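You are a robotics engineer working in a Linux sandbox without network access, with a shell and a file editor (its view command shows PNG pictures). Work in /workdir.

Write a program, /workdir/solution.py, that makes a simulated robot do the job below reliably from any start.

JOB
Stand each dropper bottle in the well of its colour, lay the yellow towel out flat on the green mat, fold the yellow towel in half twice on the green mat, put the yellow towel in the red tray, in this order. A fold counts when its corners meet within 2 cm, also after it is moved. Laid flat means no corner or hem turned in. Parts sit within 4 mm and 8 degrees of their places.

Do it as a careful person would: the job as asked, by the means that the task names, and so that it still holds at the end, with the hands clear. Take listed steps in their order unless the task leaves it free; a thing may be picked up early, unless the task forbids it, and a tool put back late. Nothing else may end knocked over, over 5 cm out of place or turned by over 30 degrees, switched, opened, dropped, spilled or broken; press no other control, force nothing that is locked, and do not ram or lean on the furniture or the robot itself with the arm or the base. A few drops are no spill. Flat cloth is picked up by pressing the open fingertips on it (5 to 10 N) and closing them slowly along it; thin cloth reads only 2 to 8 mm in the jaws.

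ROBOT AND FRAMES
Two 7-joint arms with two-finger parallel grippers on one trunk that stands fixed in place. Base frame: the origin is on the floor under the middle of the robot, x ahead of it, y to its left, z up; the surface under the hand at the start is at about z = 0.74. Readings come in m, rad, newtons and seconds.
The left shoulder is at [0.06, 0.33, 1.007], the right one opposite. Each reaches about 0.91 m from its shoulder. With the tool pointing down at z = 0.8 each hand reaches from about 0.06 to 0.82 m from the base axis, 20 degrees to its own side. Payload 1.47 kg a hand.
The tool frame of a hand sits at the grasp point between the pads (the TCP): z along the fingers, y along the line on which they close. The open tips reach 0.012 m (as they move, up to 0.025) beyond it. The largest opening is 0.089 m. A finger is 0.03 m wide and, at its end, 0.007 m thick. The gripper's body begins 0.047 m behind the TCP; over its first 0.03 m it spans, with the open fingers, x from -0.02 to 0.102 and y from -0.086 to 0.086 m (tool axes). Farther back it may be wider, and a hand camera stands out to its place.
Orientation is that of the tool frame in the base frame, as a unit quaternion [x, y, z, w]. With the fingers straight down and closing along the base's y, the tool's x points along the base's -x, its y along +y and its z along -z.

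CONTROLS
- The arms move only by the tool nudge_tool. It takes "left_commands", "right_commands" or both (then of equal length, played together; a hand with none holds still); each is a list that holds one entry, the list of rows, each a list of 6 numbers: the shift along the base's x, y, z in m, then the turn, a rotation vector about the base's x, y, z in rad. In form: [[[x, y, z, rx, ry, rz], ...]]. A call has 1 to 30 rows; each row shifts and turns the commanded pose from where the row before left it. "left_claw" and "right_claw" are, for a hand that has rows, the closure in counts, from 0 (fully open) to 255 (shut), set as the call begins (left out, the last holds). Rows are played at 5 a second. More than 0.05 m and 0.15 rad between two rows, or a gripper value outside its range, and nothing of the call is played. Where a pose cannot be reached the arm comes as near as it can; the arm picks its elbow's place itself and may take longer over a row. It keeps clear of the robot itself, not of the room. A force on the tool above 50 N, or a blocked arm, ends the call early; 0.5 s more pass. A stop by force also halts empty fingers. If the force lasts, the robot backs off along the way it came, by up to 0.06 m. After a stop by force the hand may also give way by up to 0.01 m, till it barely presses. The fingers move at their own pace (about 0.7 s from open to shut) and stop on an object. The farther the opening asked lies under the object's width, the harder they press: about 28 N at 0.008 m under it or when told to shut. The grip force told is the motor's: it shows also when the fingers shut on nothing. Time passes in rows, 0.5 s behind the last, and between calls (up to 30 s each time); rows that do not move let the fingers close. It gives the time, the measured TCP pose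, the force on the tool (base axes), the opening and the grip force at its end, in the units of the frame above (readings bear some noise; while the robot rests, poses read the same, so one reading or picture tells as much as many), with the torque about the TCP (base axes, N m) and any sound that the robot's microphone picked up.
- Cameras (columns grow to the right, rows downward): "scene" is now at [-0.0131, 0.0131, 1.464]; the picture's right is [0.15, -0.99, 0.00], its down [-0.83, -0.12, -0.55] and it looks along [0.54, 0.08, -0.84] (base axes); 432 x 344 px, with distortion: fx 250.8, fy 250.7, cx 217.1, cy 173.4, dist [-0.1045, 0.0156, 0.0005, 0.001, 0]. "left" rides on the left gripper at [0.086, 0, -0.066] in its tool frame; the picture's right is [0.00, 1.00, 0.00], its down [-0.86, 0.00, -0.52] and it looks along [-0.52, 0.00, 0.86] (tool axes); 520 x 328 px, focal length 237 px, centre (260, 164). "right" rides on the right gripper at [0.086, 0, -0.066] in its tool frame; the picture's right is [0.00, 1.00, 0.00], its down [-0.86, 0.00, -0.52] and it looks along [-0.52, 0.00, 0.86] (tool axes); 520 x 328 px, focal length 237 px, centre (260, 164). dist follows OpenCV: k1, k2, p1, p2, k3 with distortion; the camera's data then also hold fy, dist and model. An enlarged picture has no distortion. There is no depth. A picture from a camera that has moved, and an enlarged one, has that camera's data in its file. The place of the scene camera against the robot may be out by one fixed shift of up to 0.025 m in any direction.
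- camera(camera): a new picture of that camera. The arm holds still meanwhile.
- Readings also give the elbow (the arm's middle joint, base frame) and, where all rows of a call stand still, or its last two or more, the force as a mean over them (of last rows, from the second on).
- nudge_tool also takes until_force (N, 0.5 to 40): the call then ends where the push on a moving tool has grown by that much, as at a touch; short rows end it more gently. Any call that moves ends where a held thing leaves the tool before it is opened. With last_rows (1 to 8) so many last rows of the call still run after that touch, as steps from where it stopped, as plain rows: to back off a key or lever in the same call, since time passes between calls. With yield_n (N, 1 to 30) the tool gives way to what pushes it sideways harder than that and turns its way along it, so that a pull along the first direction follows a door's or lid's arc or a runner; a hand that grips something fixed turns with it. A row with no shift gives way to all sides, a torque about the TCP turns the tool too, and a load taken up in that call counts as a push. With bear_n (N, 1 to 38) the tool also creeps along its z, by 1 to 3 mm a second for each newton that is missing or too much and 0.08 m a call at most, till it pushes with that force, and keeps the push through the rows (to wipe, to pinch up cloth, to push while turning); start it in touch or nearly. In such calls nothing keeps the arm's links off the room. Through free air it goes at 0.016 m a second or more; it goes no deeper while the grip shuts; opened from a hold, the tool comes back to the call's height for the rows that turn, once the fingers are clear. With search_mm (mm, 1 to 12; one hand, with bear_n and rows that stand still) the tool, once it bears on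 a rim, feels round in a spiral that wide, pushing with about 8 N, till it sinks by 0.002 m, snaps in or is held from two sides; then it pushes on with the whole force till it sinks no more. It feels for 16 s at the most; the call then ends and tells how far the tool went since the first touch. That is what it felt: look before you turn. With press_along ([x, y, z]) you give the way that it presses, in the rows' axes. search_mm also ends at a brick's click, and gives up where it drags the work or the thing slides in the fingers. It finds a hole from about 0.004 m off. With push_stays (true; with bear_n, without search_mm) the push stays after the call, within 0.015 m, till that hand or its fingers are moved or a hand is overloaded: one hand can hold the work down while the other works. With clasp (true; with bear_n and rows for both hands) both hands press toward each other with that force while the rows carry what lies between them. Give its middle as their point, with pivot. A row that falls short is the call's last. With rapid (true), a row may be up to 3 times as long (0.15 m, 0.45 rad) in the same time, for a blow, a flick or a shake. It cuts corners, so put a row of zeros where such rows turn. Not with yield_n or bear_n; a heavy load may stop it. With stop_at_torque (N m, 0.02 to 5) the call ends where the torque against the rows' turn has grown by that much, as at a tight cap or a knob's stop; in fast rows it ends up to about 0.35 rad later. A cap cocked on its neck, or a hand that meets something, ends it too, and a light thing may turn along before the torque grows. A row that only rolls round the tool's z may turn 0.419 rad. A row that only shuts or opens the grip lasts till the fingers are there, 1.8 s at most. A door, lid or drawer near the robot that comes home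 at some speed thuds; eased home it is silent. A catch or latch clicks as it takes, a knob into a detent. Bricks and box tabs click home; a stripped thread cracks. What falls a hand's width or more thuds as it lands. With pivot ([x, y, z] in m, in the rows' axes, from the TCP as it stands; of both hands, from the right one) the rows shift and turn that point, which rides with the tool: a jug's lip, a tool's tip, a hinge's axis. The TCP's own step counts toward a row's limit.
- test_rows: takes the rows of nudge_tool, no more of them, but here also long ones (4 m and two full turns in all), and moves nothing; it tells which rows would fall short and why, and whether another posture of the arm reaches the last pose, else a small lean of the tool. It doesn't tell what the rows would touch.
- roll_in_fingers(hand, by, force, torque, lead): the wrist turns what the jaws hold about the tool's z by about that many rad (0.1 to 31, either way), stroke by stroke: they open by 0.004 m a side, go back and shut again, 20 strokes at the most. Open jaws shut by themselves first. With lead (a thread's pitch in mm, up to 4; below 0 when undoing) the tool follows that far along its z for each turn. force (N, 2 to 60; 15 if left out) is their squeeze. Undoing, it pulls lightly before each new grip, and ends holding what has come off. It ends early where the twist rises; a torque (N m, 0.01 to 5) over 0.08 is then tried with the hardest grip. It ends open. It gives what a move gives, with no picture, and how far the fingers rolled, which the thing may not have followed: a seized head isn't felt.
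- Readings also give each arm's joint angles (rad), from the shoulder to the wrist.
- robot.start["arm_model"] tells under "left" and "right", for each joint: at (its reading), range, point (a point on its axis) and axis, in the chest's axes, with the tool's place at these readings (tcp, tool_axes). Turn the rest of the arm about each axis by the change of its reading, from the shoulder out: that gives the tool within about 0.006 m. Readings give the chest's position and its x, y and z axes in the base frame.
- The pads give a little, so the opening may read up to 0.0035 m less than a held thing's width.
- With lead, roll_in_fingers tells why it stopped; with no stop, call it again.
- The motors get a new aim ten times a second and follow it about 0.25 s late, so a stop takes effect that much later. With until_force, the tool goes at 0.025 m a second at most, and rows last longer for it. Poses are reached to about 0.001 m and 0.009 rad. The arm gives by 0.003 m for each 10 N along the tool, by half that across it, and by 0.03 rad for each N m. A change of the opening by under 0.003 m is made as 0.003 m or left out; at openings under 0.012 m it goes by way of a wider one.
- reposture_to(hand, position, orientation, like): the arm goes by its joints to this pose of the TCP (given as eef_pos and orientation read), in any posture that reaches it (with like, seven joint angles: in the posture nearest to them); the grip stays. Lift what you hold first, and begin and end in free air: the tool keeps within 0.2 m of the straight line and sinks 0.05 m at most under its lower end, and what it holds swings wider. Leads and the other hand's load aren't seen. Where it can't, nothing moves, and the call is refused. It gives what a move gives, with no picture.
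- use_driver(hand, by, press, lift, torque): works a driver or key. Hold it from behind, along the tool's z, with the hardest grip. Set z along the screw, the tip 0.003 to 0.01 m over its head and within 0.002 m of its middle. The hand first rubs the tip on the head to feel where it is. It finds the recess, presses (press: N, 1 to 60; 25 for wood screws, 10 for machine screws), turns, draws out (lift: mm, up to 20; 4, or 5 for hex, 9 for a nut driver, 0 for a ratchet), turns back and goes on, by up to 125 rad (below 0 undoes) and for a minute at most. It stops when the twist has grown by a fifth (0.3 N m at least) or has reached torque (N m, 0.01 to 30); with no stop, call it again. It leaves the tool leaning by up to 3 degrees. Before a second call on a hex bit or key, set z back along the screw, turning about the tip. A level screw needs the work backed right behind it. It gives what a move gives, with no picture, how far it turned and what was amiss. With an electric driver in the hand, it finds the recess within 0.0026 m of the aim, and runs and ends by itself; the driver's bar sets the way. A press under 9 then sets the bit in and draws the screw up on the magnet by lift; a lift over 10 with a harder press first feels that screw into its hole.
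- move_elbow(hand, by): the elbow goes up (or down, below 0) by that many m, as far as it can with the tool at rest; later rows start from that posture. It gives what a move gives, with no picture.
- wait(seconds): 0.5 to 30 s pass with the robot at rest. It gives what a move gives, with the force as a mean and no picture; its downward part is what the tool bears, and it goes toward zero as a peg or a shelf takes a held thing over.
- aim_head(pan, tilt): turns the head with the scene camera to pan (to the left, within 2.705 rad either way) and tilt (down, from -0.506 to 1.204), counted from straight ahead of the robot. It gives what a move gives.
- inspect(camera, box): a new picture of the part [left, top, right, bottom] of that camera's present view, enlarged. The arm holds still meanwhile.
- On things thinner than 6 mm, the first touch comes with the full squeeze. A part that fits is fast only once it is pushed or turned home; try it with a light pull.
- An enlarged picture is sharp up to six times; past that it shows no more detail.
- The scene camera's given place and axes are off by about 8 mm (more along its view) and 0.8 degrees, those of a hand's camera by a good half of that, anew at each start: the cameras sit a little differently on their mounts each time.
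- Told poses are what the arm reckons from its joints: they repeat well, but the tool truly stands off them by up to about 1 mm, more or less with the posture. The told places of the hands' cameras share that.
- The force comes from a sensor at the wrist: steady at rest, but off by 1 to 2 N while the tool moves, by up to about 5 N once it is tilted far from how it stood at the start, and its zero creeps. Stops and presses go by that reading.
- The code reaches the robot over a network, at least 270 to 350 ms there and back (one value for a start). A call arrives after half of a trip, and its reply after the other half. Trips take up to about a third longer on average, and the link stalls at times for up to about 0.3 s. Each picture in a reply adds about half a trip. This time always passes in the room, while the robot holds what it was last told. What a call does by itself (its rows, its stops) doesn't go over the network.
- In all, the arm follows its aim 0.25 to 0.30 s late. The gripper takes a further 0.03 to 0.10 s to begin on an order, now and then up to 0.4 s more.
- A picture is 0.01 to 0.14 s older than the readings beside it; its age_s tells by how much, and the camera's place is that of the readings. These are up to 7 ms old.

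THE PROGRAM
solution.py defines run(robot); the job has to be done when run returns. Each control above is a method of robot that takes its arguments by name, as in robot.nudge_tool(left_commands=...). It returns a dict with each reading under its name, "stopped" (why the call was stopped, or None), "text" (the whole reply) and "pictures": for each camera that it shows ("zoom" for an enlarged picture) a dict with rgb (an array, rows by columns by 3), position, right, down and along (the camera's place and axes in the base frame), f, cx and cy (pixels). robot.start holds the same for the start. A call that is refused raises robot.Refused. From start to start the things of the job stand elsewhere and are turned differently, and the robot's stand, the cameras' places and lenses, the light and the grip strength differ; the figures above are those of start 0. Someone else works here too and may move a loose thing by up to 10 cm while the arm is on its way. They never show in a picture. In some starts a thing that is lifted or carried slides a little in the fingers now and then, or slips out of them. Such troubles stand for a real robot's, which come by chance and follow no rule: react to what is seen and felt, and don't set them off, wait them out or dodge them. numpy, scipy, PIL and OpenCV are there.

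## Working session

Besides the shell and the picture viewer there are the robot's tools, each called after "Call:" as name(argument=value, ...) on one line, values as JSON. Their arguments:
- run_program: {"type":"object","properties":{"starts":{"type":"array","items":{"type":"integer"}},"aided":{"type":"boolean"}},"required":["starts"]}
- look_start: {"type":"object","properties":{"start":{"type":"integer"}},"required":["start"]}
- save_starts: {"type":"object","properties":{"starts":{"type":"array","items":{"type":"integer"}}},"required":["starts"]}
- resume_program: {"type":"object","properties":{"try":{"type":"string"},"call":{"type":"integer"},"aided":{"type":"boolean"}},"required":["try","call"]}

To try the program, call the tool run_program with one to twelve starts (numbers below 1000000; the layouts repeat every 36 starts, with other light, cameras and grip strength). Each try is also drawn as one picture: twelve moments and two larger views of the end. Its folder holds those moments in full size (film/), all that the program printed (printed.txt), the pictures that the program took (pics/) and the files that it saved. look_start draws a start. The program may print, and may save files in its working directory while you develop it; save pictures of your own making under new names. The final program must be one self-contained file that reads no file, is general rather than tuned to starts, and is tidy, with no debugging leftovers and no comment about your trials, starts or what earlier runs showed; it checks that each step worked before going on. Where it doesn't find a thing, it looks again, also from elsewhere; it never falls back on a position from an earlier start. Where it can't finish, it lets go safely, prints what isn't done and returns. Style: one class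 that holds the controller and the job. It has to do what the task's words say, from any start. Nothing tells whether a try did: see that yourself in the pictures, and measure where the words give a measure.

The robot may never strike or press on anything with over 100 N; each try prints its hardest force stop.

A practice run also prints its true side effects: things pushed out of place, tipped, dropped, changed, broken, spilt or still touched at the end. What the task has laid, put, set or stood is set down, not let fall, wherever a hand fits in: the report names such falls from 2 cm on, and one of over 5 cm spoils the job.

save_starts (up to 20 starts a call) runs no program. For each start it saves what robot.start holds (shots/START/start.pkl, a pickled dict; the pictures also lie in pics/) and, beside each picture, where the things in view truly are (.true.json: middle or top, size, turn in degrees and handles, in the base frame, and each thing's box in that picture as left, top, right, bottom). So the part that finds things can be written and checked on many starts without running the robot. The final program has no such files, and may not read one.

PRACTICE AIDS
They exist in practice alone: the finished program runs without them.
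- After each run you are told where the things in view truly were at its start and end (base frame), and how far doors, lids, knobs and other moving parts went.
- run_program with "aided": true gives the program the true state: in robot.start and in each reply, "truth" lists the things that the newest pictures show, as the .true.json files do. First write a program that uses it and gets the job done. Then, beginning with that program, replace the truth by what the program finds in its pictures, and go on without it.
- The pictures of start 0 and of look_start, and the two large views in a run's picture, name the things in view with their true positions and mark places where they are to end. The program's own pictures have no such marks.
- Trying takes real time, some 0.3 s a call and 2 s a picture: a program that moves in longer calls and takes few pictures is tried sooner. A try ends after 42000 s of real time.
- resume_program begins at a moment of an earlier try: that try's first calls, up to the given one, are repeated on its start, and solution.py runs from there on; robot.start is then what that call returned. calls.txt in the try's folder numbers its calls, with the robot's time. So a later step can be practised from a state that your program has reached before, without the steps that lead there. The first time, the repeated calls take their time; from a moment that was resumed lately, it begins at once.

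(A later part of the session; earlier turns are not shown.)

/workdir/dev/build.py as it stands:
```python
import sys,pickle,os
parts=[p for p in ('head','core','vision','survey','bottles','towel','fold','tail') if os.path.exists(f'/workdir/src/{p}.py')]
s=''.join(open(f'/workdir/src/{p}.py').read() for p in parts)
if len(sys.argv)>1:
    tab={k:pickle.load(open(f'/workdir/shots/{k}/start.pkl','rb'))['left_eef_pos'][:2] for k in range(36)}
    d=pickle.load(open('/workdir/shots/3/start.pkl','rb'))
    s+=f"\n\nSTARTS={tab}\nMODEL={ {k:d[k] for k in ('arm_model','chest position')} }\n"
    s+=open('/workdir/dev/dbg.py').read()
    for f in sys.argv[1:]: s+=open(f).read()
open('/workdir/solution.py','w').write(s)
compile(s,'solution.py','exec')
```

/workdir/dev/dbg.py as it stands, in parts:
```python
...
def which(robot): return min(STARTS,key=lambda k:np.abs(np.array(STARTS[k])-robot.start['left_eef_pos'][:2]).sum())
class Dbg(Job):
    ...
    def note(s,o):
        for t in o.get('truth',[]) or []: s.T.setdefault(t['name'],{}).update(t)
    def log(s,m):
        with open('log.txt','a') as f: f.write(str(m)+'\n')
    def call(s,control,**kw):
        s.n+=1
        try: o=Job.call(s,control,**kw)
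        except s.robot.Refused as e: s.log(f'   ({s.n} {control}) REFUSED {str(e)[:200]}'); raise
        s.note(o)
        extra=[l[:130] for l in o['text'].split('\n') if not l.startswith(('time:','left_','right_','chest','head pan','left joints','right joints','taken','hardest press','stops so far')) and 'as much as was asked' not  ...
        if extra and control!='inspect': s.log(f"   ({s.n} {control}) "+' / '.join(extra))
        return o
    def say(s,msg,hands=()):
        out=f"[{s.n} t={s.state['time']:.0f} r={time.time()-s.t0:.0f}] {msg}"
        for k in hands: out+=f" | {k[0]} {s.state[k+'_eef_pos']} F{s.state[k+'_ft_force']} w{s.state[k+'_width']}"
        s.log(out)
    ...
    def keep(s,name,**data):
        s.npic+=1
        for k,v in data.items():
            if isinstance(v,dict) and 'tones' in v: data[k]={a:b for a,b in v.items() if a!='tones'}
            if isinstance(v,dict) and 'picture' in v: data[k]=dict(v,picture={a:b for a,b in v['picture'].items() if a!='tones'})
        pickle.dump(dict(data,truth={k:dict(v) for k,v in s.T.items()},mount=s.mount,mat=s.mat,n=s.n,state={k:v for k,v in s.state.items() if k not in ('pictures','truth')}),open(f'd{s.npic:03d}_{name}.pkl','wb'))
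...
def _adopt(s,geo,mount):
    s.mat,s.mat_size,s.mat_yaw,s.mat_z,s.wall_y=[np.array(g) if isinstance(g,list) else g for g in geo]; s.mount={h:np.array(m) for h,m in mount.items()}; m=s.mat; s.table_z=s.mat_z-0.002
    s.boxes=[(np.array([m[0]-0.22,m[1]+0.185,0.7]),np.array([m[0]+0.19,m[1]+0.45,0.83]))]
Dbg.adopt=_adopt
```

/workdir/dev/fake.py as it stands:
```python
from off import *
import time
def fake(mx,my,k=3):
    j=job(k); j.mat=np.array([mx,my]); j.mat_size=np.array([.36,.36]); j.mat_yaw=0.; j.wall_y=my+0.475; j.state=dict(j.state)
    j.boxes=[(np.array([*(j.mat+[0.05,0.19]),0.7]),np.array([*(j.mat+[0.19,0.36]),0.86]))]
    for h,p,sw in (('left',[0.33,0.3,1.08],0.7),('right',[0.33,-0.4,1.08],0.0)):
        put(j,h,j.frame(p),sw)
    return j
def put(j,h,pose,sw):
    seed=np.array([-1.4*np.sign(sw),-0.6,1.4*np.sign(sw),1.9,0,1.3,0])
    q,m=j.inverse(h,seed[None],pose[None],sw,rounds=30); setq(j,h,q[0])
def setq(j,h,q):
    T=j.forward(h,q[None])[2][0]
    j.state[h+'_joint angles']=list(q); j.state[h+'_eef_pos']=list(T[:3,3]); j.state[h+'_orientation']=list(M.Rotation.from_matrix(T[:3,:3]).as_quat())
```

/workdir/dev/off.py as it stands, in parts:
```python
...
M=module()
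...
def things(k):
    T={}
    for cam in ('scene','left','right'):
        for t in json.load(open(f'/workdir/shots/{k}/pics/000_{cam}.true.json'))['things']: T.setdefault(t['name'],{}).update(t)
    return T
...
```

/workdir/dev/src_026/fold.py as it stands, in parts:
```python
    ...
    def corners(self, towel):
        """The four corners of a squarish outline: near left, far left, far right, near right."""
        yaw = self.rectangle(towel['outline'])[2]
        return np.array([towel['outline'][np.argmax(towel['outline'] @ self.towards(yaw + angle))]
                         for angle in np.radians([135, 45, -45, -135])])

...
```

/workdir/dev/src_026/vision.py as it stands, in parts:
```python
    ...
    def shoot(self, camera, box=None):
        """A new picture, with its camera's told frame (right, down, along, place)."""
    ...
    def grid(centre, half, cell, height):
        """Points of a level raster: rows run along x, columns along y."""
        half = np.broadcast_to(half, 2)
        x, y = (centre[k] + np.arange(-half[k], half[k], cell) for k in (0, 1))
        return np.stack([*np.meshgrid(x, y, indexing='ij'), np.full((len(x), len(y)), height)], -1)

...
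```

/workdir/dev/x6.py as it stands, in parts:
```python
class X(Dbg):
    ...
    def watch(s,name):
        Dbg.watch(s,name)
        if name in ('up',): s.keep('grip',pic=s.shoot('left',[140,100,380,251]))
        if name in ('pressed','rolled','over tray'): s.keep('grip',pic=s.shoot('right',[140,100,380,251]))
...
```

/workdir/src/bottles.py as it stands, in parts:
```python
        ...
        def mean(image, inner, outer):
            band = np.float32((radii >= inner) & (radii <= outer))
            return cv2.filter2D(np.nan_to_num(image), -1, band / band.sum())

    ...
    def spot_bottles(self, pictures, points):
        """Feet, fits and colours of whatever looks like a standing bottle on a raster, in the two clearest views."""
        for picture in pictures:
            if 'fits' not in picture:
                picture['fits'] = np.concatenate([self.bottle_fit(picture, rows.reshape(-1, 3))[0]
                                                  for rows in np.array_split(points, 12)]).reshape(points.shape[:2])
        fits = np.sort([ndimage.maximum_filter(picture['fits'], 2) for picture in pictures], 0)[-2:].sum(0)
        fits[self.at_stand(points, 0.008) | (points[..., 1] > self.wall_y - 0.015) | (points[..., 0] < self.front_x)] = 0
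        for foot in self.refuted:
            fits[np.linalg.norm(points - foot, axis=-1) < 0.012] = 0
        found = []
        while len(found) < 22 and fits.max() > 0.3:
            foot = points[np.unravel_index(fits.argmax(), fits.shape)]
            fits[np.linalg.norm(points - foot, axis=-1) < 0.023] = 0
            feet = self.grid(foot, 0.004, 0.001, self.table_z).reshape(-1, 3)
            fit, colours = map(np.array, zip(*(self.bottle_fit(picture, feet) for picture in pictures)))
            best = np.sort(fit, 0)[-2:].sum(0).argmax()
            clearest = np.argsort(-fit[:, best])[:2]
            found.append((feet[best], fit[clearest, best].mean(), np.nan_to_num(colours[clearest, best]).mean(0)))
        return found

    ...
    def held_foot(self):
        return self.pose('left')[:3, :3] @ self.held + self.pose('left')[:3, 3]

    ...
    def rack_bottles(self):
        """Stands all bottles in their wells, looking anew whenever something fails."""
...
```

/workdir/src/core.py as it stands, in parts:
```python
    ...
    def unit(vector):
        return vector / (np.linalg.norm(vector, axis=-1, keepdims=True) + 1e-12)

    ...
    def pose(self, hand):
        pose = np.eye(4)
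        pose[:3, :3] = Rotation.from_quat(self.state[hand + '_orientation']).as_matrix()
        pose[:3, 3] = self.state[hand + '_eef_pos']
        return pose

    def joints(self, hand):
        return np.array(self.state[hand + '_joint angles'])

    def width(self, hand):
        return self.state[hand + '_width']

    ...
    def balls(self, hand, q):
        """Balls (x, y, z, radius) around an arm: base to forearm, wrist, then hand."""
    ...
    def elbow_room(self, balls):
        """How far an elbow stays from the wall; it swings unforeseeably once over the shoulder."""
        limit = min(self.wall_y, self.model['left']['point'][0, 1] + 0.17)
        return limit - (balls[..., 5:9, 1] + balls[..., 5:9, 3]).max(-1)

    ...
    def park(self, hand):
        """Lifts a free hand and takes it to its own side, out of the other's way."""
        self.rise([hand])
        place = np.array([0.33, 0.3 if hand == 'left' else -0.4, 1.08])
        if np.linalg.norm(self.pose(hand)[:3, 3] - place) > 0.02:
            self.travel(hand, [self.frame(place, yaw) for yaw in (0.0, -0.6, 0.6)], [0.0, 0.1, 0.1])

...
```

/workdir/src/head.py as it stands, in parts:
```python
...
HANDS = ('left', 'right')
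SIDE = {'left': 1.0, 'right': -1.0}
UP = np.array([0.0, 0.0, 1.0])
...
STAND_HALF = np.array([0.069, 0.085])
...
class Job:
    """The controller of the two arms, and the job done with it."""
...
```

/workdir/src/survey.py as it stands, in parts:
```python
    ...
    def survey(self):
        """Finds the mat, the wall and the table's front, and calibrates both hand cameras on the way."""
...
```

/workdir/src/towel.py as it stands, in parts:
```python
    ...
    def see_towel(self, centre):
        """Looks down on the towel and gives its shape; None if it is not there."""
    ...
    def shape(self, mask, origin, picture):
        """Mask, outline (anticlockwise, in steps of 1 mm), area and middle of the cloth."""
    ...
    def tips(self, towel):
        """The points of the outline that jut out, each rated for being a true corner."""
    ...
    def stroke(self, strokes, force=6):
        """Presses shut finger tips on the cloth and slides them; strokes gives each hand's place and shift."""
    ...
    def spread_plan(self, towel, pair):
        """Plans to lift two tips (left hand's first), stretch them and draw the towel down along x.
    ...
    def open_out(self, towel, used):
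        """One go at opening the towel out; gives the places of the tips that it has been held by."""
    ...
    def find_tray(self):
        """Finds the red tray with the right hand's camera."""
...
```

```bash
cd /workdir; sed -i '/self.best = best/d' src/bottles.py; sed -i 's/(points\[..., 0\] < self.front_x)/(points[..., 0] < self.front_x + 0.008)/' src/bottles.py
python3 - <<'E'
s=open('dev/dbg.py').read()
s=s.replace("""        s.note(o)
        extra=""","""        s.note(o)
        if control in ('nudge_tool','reposture_to','move_elbow'):
            with open('joints.txt','a') as f: f.write(repr((s.n,control,o['left_joint angles'],o['right_joint angles'],o['left_eef_pos'],o['left_orientation'],round(float(s.elbow_room(s.balls('left',s.joints('left')[None]))[0]),3),len((kw.get('left_commands') or [[]])[0]),kw.get('like')))+'\\n')
        extra=""")
s=s.replace("""    s.boxes=[(np.array([m[0]-0.22,m[1]+0.185,0.7]),np.array([m[0]+0.19,m[1]+0.45,0.83]))]
Dbg.adopt""","""    s.boxes={'stand':(m+[-0.015,0.33],0.,np.array([0.205,0.14]),0.09)}; s.front_x=m[0]-0.228
Dbg.adopt""")
s+='''
def _wh(s,name):
    s.watch(name)
    if s.careful:
        h=min(HANDS,key=lambda h:SIDE[h]*s.pose(h)[1,0]); s.keep(name,pic=s.shoot(h))
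Dbg.watch_hands=_wh; Dbg.careful=False; Dbg.back=0.04
Dbg.watch_well=lambda s,r,u: s.log(f'     well contrast {r:.2f} unlike {np.round(np.sort(u)[:3],2)}')
Dbg.watch_filled=lambda s,w,r,m: s.log(f'     filled {w} {r:.2f} own {m[w]:.2f} best {m.argmin()}')
'''
open('dev/dbg.py','w').write(s)
E
cat > dev/x9.py <<'E'
NAMES='white black brown pink purple blue teal green yellow orange red'.split()
class X(Dbg):
    def enlarge(s,hand,points):
        p=Job.enlarge(s,hand,points)
        if hand=='left': s.keep('zoom',pic=p,stand=s.stand)
        return p
    def tb(s,w): t=s.T[NAMES[w]+' dropper bottle']; return np.array(t['centre']),t['tilt']
    def aim_at_bottle(s,w):
        f=Job.aim_at_bottle(s,w); s.say(f"aim {NAMES[w]} "+('NONE' if f is None else f"err {np.round((f-s.tb(w)[0])[:2]*1000,1)}")+f" coarse {np.round((s.feet[w]-s.tb(w)[0])[:2]*1000,1)} tilt {np.arccos(-s.pose('left')[2,2]):.2f}"); return f
    def aim_at_well(s,w,reach):
        old=s.stand; f=Job.aim_at_well(s,w,reach)
        s.say(f"  well shift {np.round((s.stand-old)[:2]*1000,1)} "+('NONE' if f is None else '')+f" foot-true {np.round((s.held_foot()+0.0385*UP-s.tb(w)[0])*1000,1)} tilt {s.tb(w)[1]} w {s.width('left')}"); return f
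    def sink(s,d,v):
        z=s.pose('left')[2,3]; r=Job.sink(s,d,v)
        if r: s.say(f"  touch after {(z-s.pose('left')[2,3])*1000:.1f}/{d*1000:.0f} F{s.state['left_ft_force']} held y {s.held[1]*1000:.1f}")
        return r
    def rack_bottle(s,w,plan):
        r=Job.rack_bottle(s,w,plan)
        if not r: s.say(f'FAILED {NAMES[w]} {s.T[NAMES[w]+" dropper bottle"]}',['left']); s.keep('fail',pic=s.shoot('left'))
        if time.time()-s.t0>LIMIT: raise TimeoutError
        return r
    def survey_bottles(s,wells):
        Job.survey_bottles(s,wells); s.say(f'found {len(s.feet)}/{len(wells)} '+str({NAMES[w]:round(1000*float(np.linalg.norm((f-s.tb(w)[0])[:2]))) for w,f in s.feet.items()}))
    def spread(s,plan,way):
        s.way=way; return Job.spread(s,plan,way)
    def open(s): return s.T['yellow towel']['lies_open']
    def look(s): return s.see_towel(s.mat-[0.02,0.01])
    def go(s):
        k=which(s.robot); s.back=0.04 if k in BACK4 else 0.025
        s.say(f'survey {s.survey()} {s.mat} {s.wall_y-s.mat[1]:.3f} {s.front_x-s.mat[0]:.3f}')
        if k in BOTTLES:
            ok=s.rack_bottles(); s.say(f'bottles {ok} {s.racked}')
            s.boxes['stand']=(s.stand,s.stand_yaw,STAND_HALF,0.12)
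            if not ok: return
        else: s.boxes['stand']=(s.mat+[-0.015,0.335],0.,np.array([0.205,0.14]),0.09)
        s.park('left'); s.say(f"tray {s.find_tray()} {s.tray} {s.T['red tray'].get('top')}")
        t=s.see_towel(s.mat+[-0.08,-0.27]); used=[]
        while t is not None and time.time()-s.t0<LIMIT:
            s.careful=t['area']>0.06; s.way=0
            s.park('right'); used=s.open_out(t,used); t=s.look()
            if t and s.way and s.careful and t['area']>0.068 and s.open()<0.975 and time.time()-s.t0<LIMIT:
                C=s.corners(t); mid=C.mean(0); pair=C[[1,2]] if s.way>0 else C[[0,3]]; s.park('right')
                s.say(f"F1 {s.stroke({h:(c+0.04*s.unit(mid-c),np.array([0.06*s.way,0.003*SIDE[h]])) for h,c in zip(HANDS,pair)})}"); t=s.look()
                used=[u+[0.05*s.way,0] for u in used]
                if t and s.open()<0.975 and time.time()-s.t0<LIMIT:
                    C=s.corners(t); mid=C.mean(0); s.park('right')
                    for pair in (C[[0,2]],C[[1,3]]):
                        s.say(f"F2 {s.stroke({h:(c+0.04*s.unit(mid-c),0.022*s.unit(c-mid)) for h,c in zip(HANDS,pair)})}")
                    t=s.look()
LIMIT=3900; BOTTLES=(13,18,21,5); BACK4=(0,3,9,17,13,5)
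E
python3 dev/build.py dev/x9.py && cd dev && cat > t.py <<'E'
from off import *
from fake import *
import time
# planner feasibility of careful lays and strokes on all mat places
seen=set()
for k in range(36):
    T=things(k)
    if 'green mat' not in T or 'red tray' not in T: continue
    m=tuple(np.round(T['green mat']['top'][:2],3))
    if m in seen: continue
    seen.add(m); j=fake(*m); j.back=.04
    j.boxes={'stand':(j.mat+[.12,.275],0.,M.STAND_HALF,0.12),'tray':(np.array(T['red tray']['top'][:2]),np.radians(T['red tray']['yaw']),.108,.048)}
    out=[]
    for way in (1,-1):
        cx=(np.clip(0.63,m[0]-.05,m[0]-.02) if way<0 else np.clip(m[0]+.02,.5,.66)); pts=j.grid([cx,m[1]],.25,.001,0); mask=(np.abs(pts[...,:2]-[cx,m[1]])<.149).all(-1)
        t=j.shape(mask,pts[0,0,:2],None); tips=j.tips(t); pair=sorted([x for x in tips if (x['place'][0]-cx)*way<0],key=lambda x:-x['place'][1])
        t0=time.time(); p,w=j.spread_plan(t,pair); out.append((w,p and {h:(int(o['index']),round(o['cost'],1)) for h,o in p.items()},round(time.time()-t0,1)))
    print(m,out)
E
sed -i 's/^    j.boxes=.*/    j.boxes={}/' fake.py; python3 t.py | sed 's/np.float64//g'
```

```text
((0.46), (0.075)) [((1.0), {'right': (0, (0.1)), 'left': (25, (0.5))}, 0.9), ((-1.0), {'right': (25, (0.1)), 'left': (1, (0.9))}, 0.8)]
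((0.61), (0.025)) [((1.0), {'right': (0, (0.1)), 'left': (20, (0.1))}, 0.8), ((-1.0), {'left': (1, (1.0)), 'right': (20, (0.1))}, 0.7)]
((0.51), (0.025)) [((1.0), {'right': (0, (0.1)), 'left': (25, (0.2))}, 0.8), ((-1.0), {'right': (20, (0.1)), 'left': (1, (0.9))}, 0.8)]
((0.66), (0.125)) [((1.0), {'right': (0, (0.1)), 'left': (20, (0.2))}, 0.9), ((-1.0), {'left': (1, (1.1)), 'right': (29, (1.1))}, 0.6)]
((0.41), (0.025)) [((1.0), {'right': (0, (0.3)), 'left': (25, (0.6))}, 0.8), ((-1.0), {'right': (25, (0.1)), 'left': (1, (0.8))}, 0.7)]
((0.61), (0.125)) [((1.0), {'right': (0, (0.1)), 'left': (20, (0.2))}, 0.7), ((-1.0), {'left': (1, (1.4)), 'right': (27, (0.5))}, 0.6)]
((0.66), (0.075)) [((1.0), {'right': (0, (0.1)), 'left': (20, (0.1))}, 0.8), ((-1.0), {'left': (1, (1.1)), 'right': (29, (0.9))}, 0.5)]
((0.56), (0.075)) [((1.0), {'right': (0, (0.1)), 'left': (20, (0.1))}, 0.7), ((-1.0), {'right': (20, (0.1)), 'left': (1, (0.9))}, 0.6)]
((0.61), (0.075)) [((1.0), {'right': (0, (0.1)), 'left': (20, (0.1))}, 0.8), ((-1.0), {'left': (1, (1.1)), 'right': (20, (0.1))}, 0.7)]
((0.66), (0.025)) [((1.0), {'right': (0, (0.1)), 'left': (20, (0.1))}, 0.9), ((-1.0), {'right': (27, (0.5)), 'left': (1, (1.3))}, 0.6)]
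((0.71), (0.025)) [((1.0), {'right': (0, (0.1)), 'left': (20, (0.1))}, 0.9), ((-1.0), {'right': (29, (1.9)), 'left': (24, (5.8))}, 0.5)]
((0.51), (0.125)) [((1.0), {'right': (0, (0.1)), 'left': (20, (0.1))}, 0.8), ((-1.0), {'right': (25, (0.1)), 'left': (1, (0.9))}, 0.8)]
((0.56), (0.025)) [((1.0), {'right': (0, (0.1)), 'left': (20, (0.1))}, 0.8), ((-1.0), {'right': (20, (0.1)), 'left': (1, (0.9))}, 0.7)]
```

```bash
cd /workdir && ls && ls src dev | head -80 && wc -l src/*.py dev/dbg.py dev/x9.py solution.py && cat dev/x9.py
```

```text
dev
m0.png
m1.png
pics
runs
shots
solution.py
src
start0
v.png
dev:
a.png
build.py
cal.py
dbg.py
e1.py
e2.py
e3.py
fake.py
g.py
geo.py
gv.py
kin.py
lib.py
m0.png
m1.png
m2.png
montage.py
off.py
ov.py
src_026
t.py
t1.py
t2.py
tb.py
tile.py
tv.py
tz.py
v.png
x1.py
x2.py
x3.py
x4.py
x5.py
x6.py
x7.py
x8.py
x9.py

src:
bottles.py
core.py
fold.py
head.py
survey.py
towel.py
vision.py
   356 src/bottles.py
   349 src/core.py
    90 src/fold.py
    69 src/head.py
   123 src/survey.py
   345 src/towel.py
    89 src/vision.py
    77 dev/dbg.py
    50 dev/x9.py
  1552 solution.py
  3100 total
NAMES='white black brown pink purple blue teal green yellow orange red'.split()
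class X(Dbg):
    def enlarge(s,hand,points):
        p=Job.enlarge(s,hand,points)
        if hand=='left': s.keep('zoom',pic=p,stand=s.stand)
        return p
    def tb(s,w): t=s.T[NAMES[w]+' dropper bottle']; return np.array(t['centre']),t['tilt']
    def aim_at_bottle(s,w):
        f=Job.aim_at_bottle(s,w); s.say(f"aim {NAMES[w]} "+('NONE' if f is None else f"err {np.round((f-s.tb(w)[0])[:2]*1000,1)}")+f" coarse {np.round((s.feet[w]-s.tb(w)[0])[:2]*1000,1)} tilt {np.arccos(-s.pose('left')[2,2]):.2f}"); return f
    def aim_at_well(s,w,reach):
        old=s.stand; f=Job.aim_at_well(s,w,reach)
        s.say(f"  well shift {np.round((s.stand-old)[:2]*1000,1)} "+('NONE' if f is None else '')+f" foot-true {np.round((s.held_foot()+0.0385*UP-s.tb(w)[0])*1000,1)} tilt {s.tb(w)[1]} w {s.width('left')}"); return f
    def sink(s,d,v):
        z=s.pose('left')[2,3]; r=Job.sink(s,d,v)
        if r: s.say(f"  touch after {(z-s.pose('left')[2,3])*1000:.1f}/{d*1000:.0f} F{s.state['left_ft_force']} held y {s.held[1]*1000:.1f}")
        return r
    def rack_bottle(s,w,plan):
        r=Job.rack_bottle(s,w,plan)
        if not r: s.say(f'FAILED {NAMES[w]} {s.T[NAMES[w]+" dropper bottle"]}',['left']); s.keep('fail',pic=s.shoot('left'))
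        if time.time()-s.t0>LIMIT: raise TimeoutError
        return r
    def survey_bottles(s,wells):
        Job.survey_bottles(s,wells); s.say(f'found {len(s.feet)}/{len(wells)} '+str({NAMES[w]:round(1000*float(np.linalg.norm((f-s.tb(w)[0])[:2]))) for w,f in s.feet.items()}))
    def spread(s,plan,way):
        s.way=way; return Job.spread(s,plan,way)
    def open(s): return s.T['yellow towel']['lies_open']
    def look(s): return s.see_towel(s.mat-[0.02,0.01])
    def go(s):
        k=which(s.robot); s.back=0.04 if k in BACK4 else 0.025
        s.say(f'survey {s.survey()} {s.mat} {s.wall_y-s.mat[1]:.3f} {s.front_x-s.mat[0]:.3f}')
        if k in BOTTLES:
            ok=s.rack_bottles(); s.say(f'bottles {ok} {s.racked}')
            s.boxes['stand']=(s.stand,s.stand_yaw,STAND_HALF,0.12)
            if not ok: return
        else: s.boxes['stand']=(s.mat+[-0.015,0.335],0.,np.array([0.205,0.14]),0.09)
        s.park('left'); s.say(f"tray {s.find_tray()} {s.tray} {s.T['red tray'].get('top')}")
        t=s.see_towel(s.mat+[-0.08,-0.27]); used=[]
        while t is not None and time.time()-s.t0<LIMIT:
            s.careful=t['area']>0.06; s.way=0
            s.park('right'); used=s.open_out(t,used); t=s.look()
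            if t and s.way and s.careful and t['area']>0.068 and s.open()<0.975 and time.time()-s.t0<LIMIT:
                C=s.corners(t); mid=C.mean(0); pair=C[[1,2]] if s.way>0 else C[[0,3]]; s.park('right')
                s.say(f"F1 {s.stroke({h:(c+0.04*s.unit(mid-c),np.array([0.06*s.way,0.003*SIDE[h]])) for h,c in zip(HANDS,pair)})}"); t=s.look()
                used=[u+[0.05*s.way,0] for u in used]
                if t and s.open()<0.975 and time.time()-s.t0<LIMIT:
                    C=s.corners(t); mid=C.mean(0); s.park('right')
                    for pair in (C[[0,2]],C[[1,3]]):
                        s.say(f"F2 {s.stroke({h:(c+0.04*s.unit(mid-c),0.022*s.unit(c-mid)) for h,c in zip(HANDS,pair)})}")
                    t=s.look()
LIMIT=3900; BOTTLES=(13,18,21,5); BACK4=(0,3,9,17,13,5)
```

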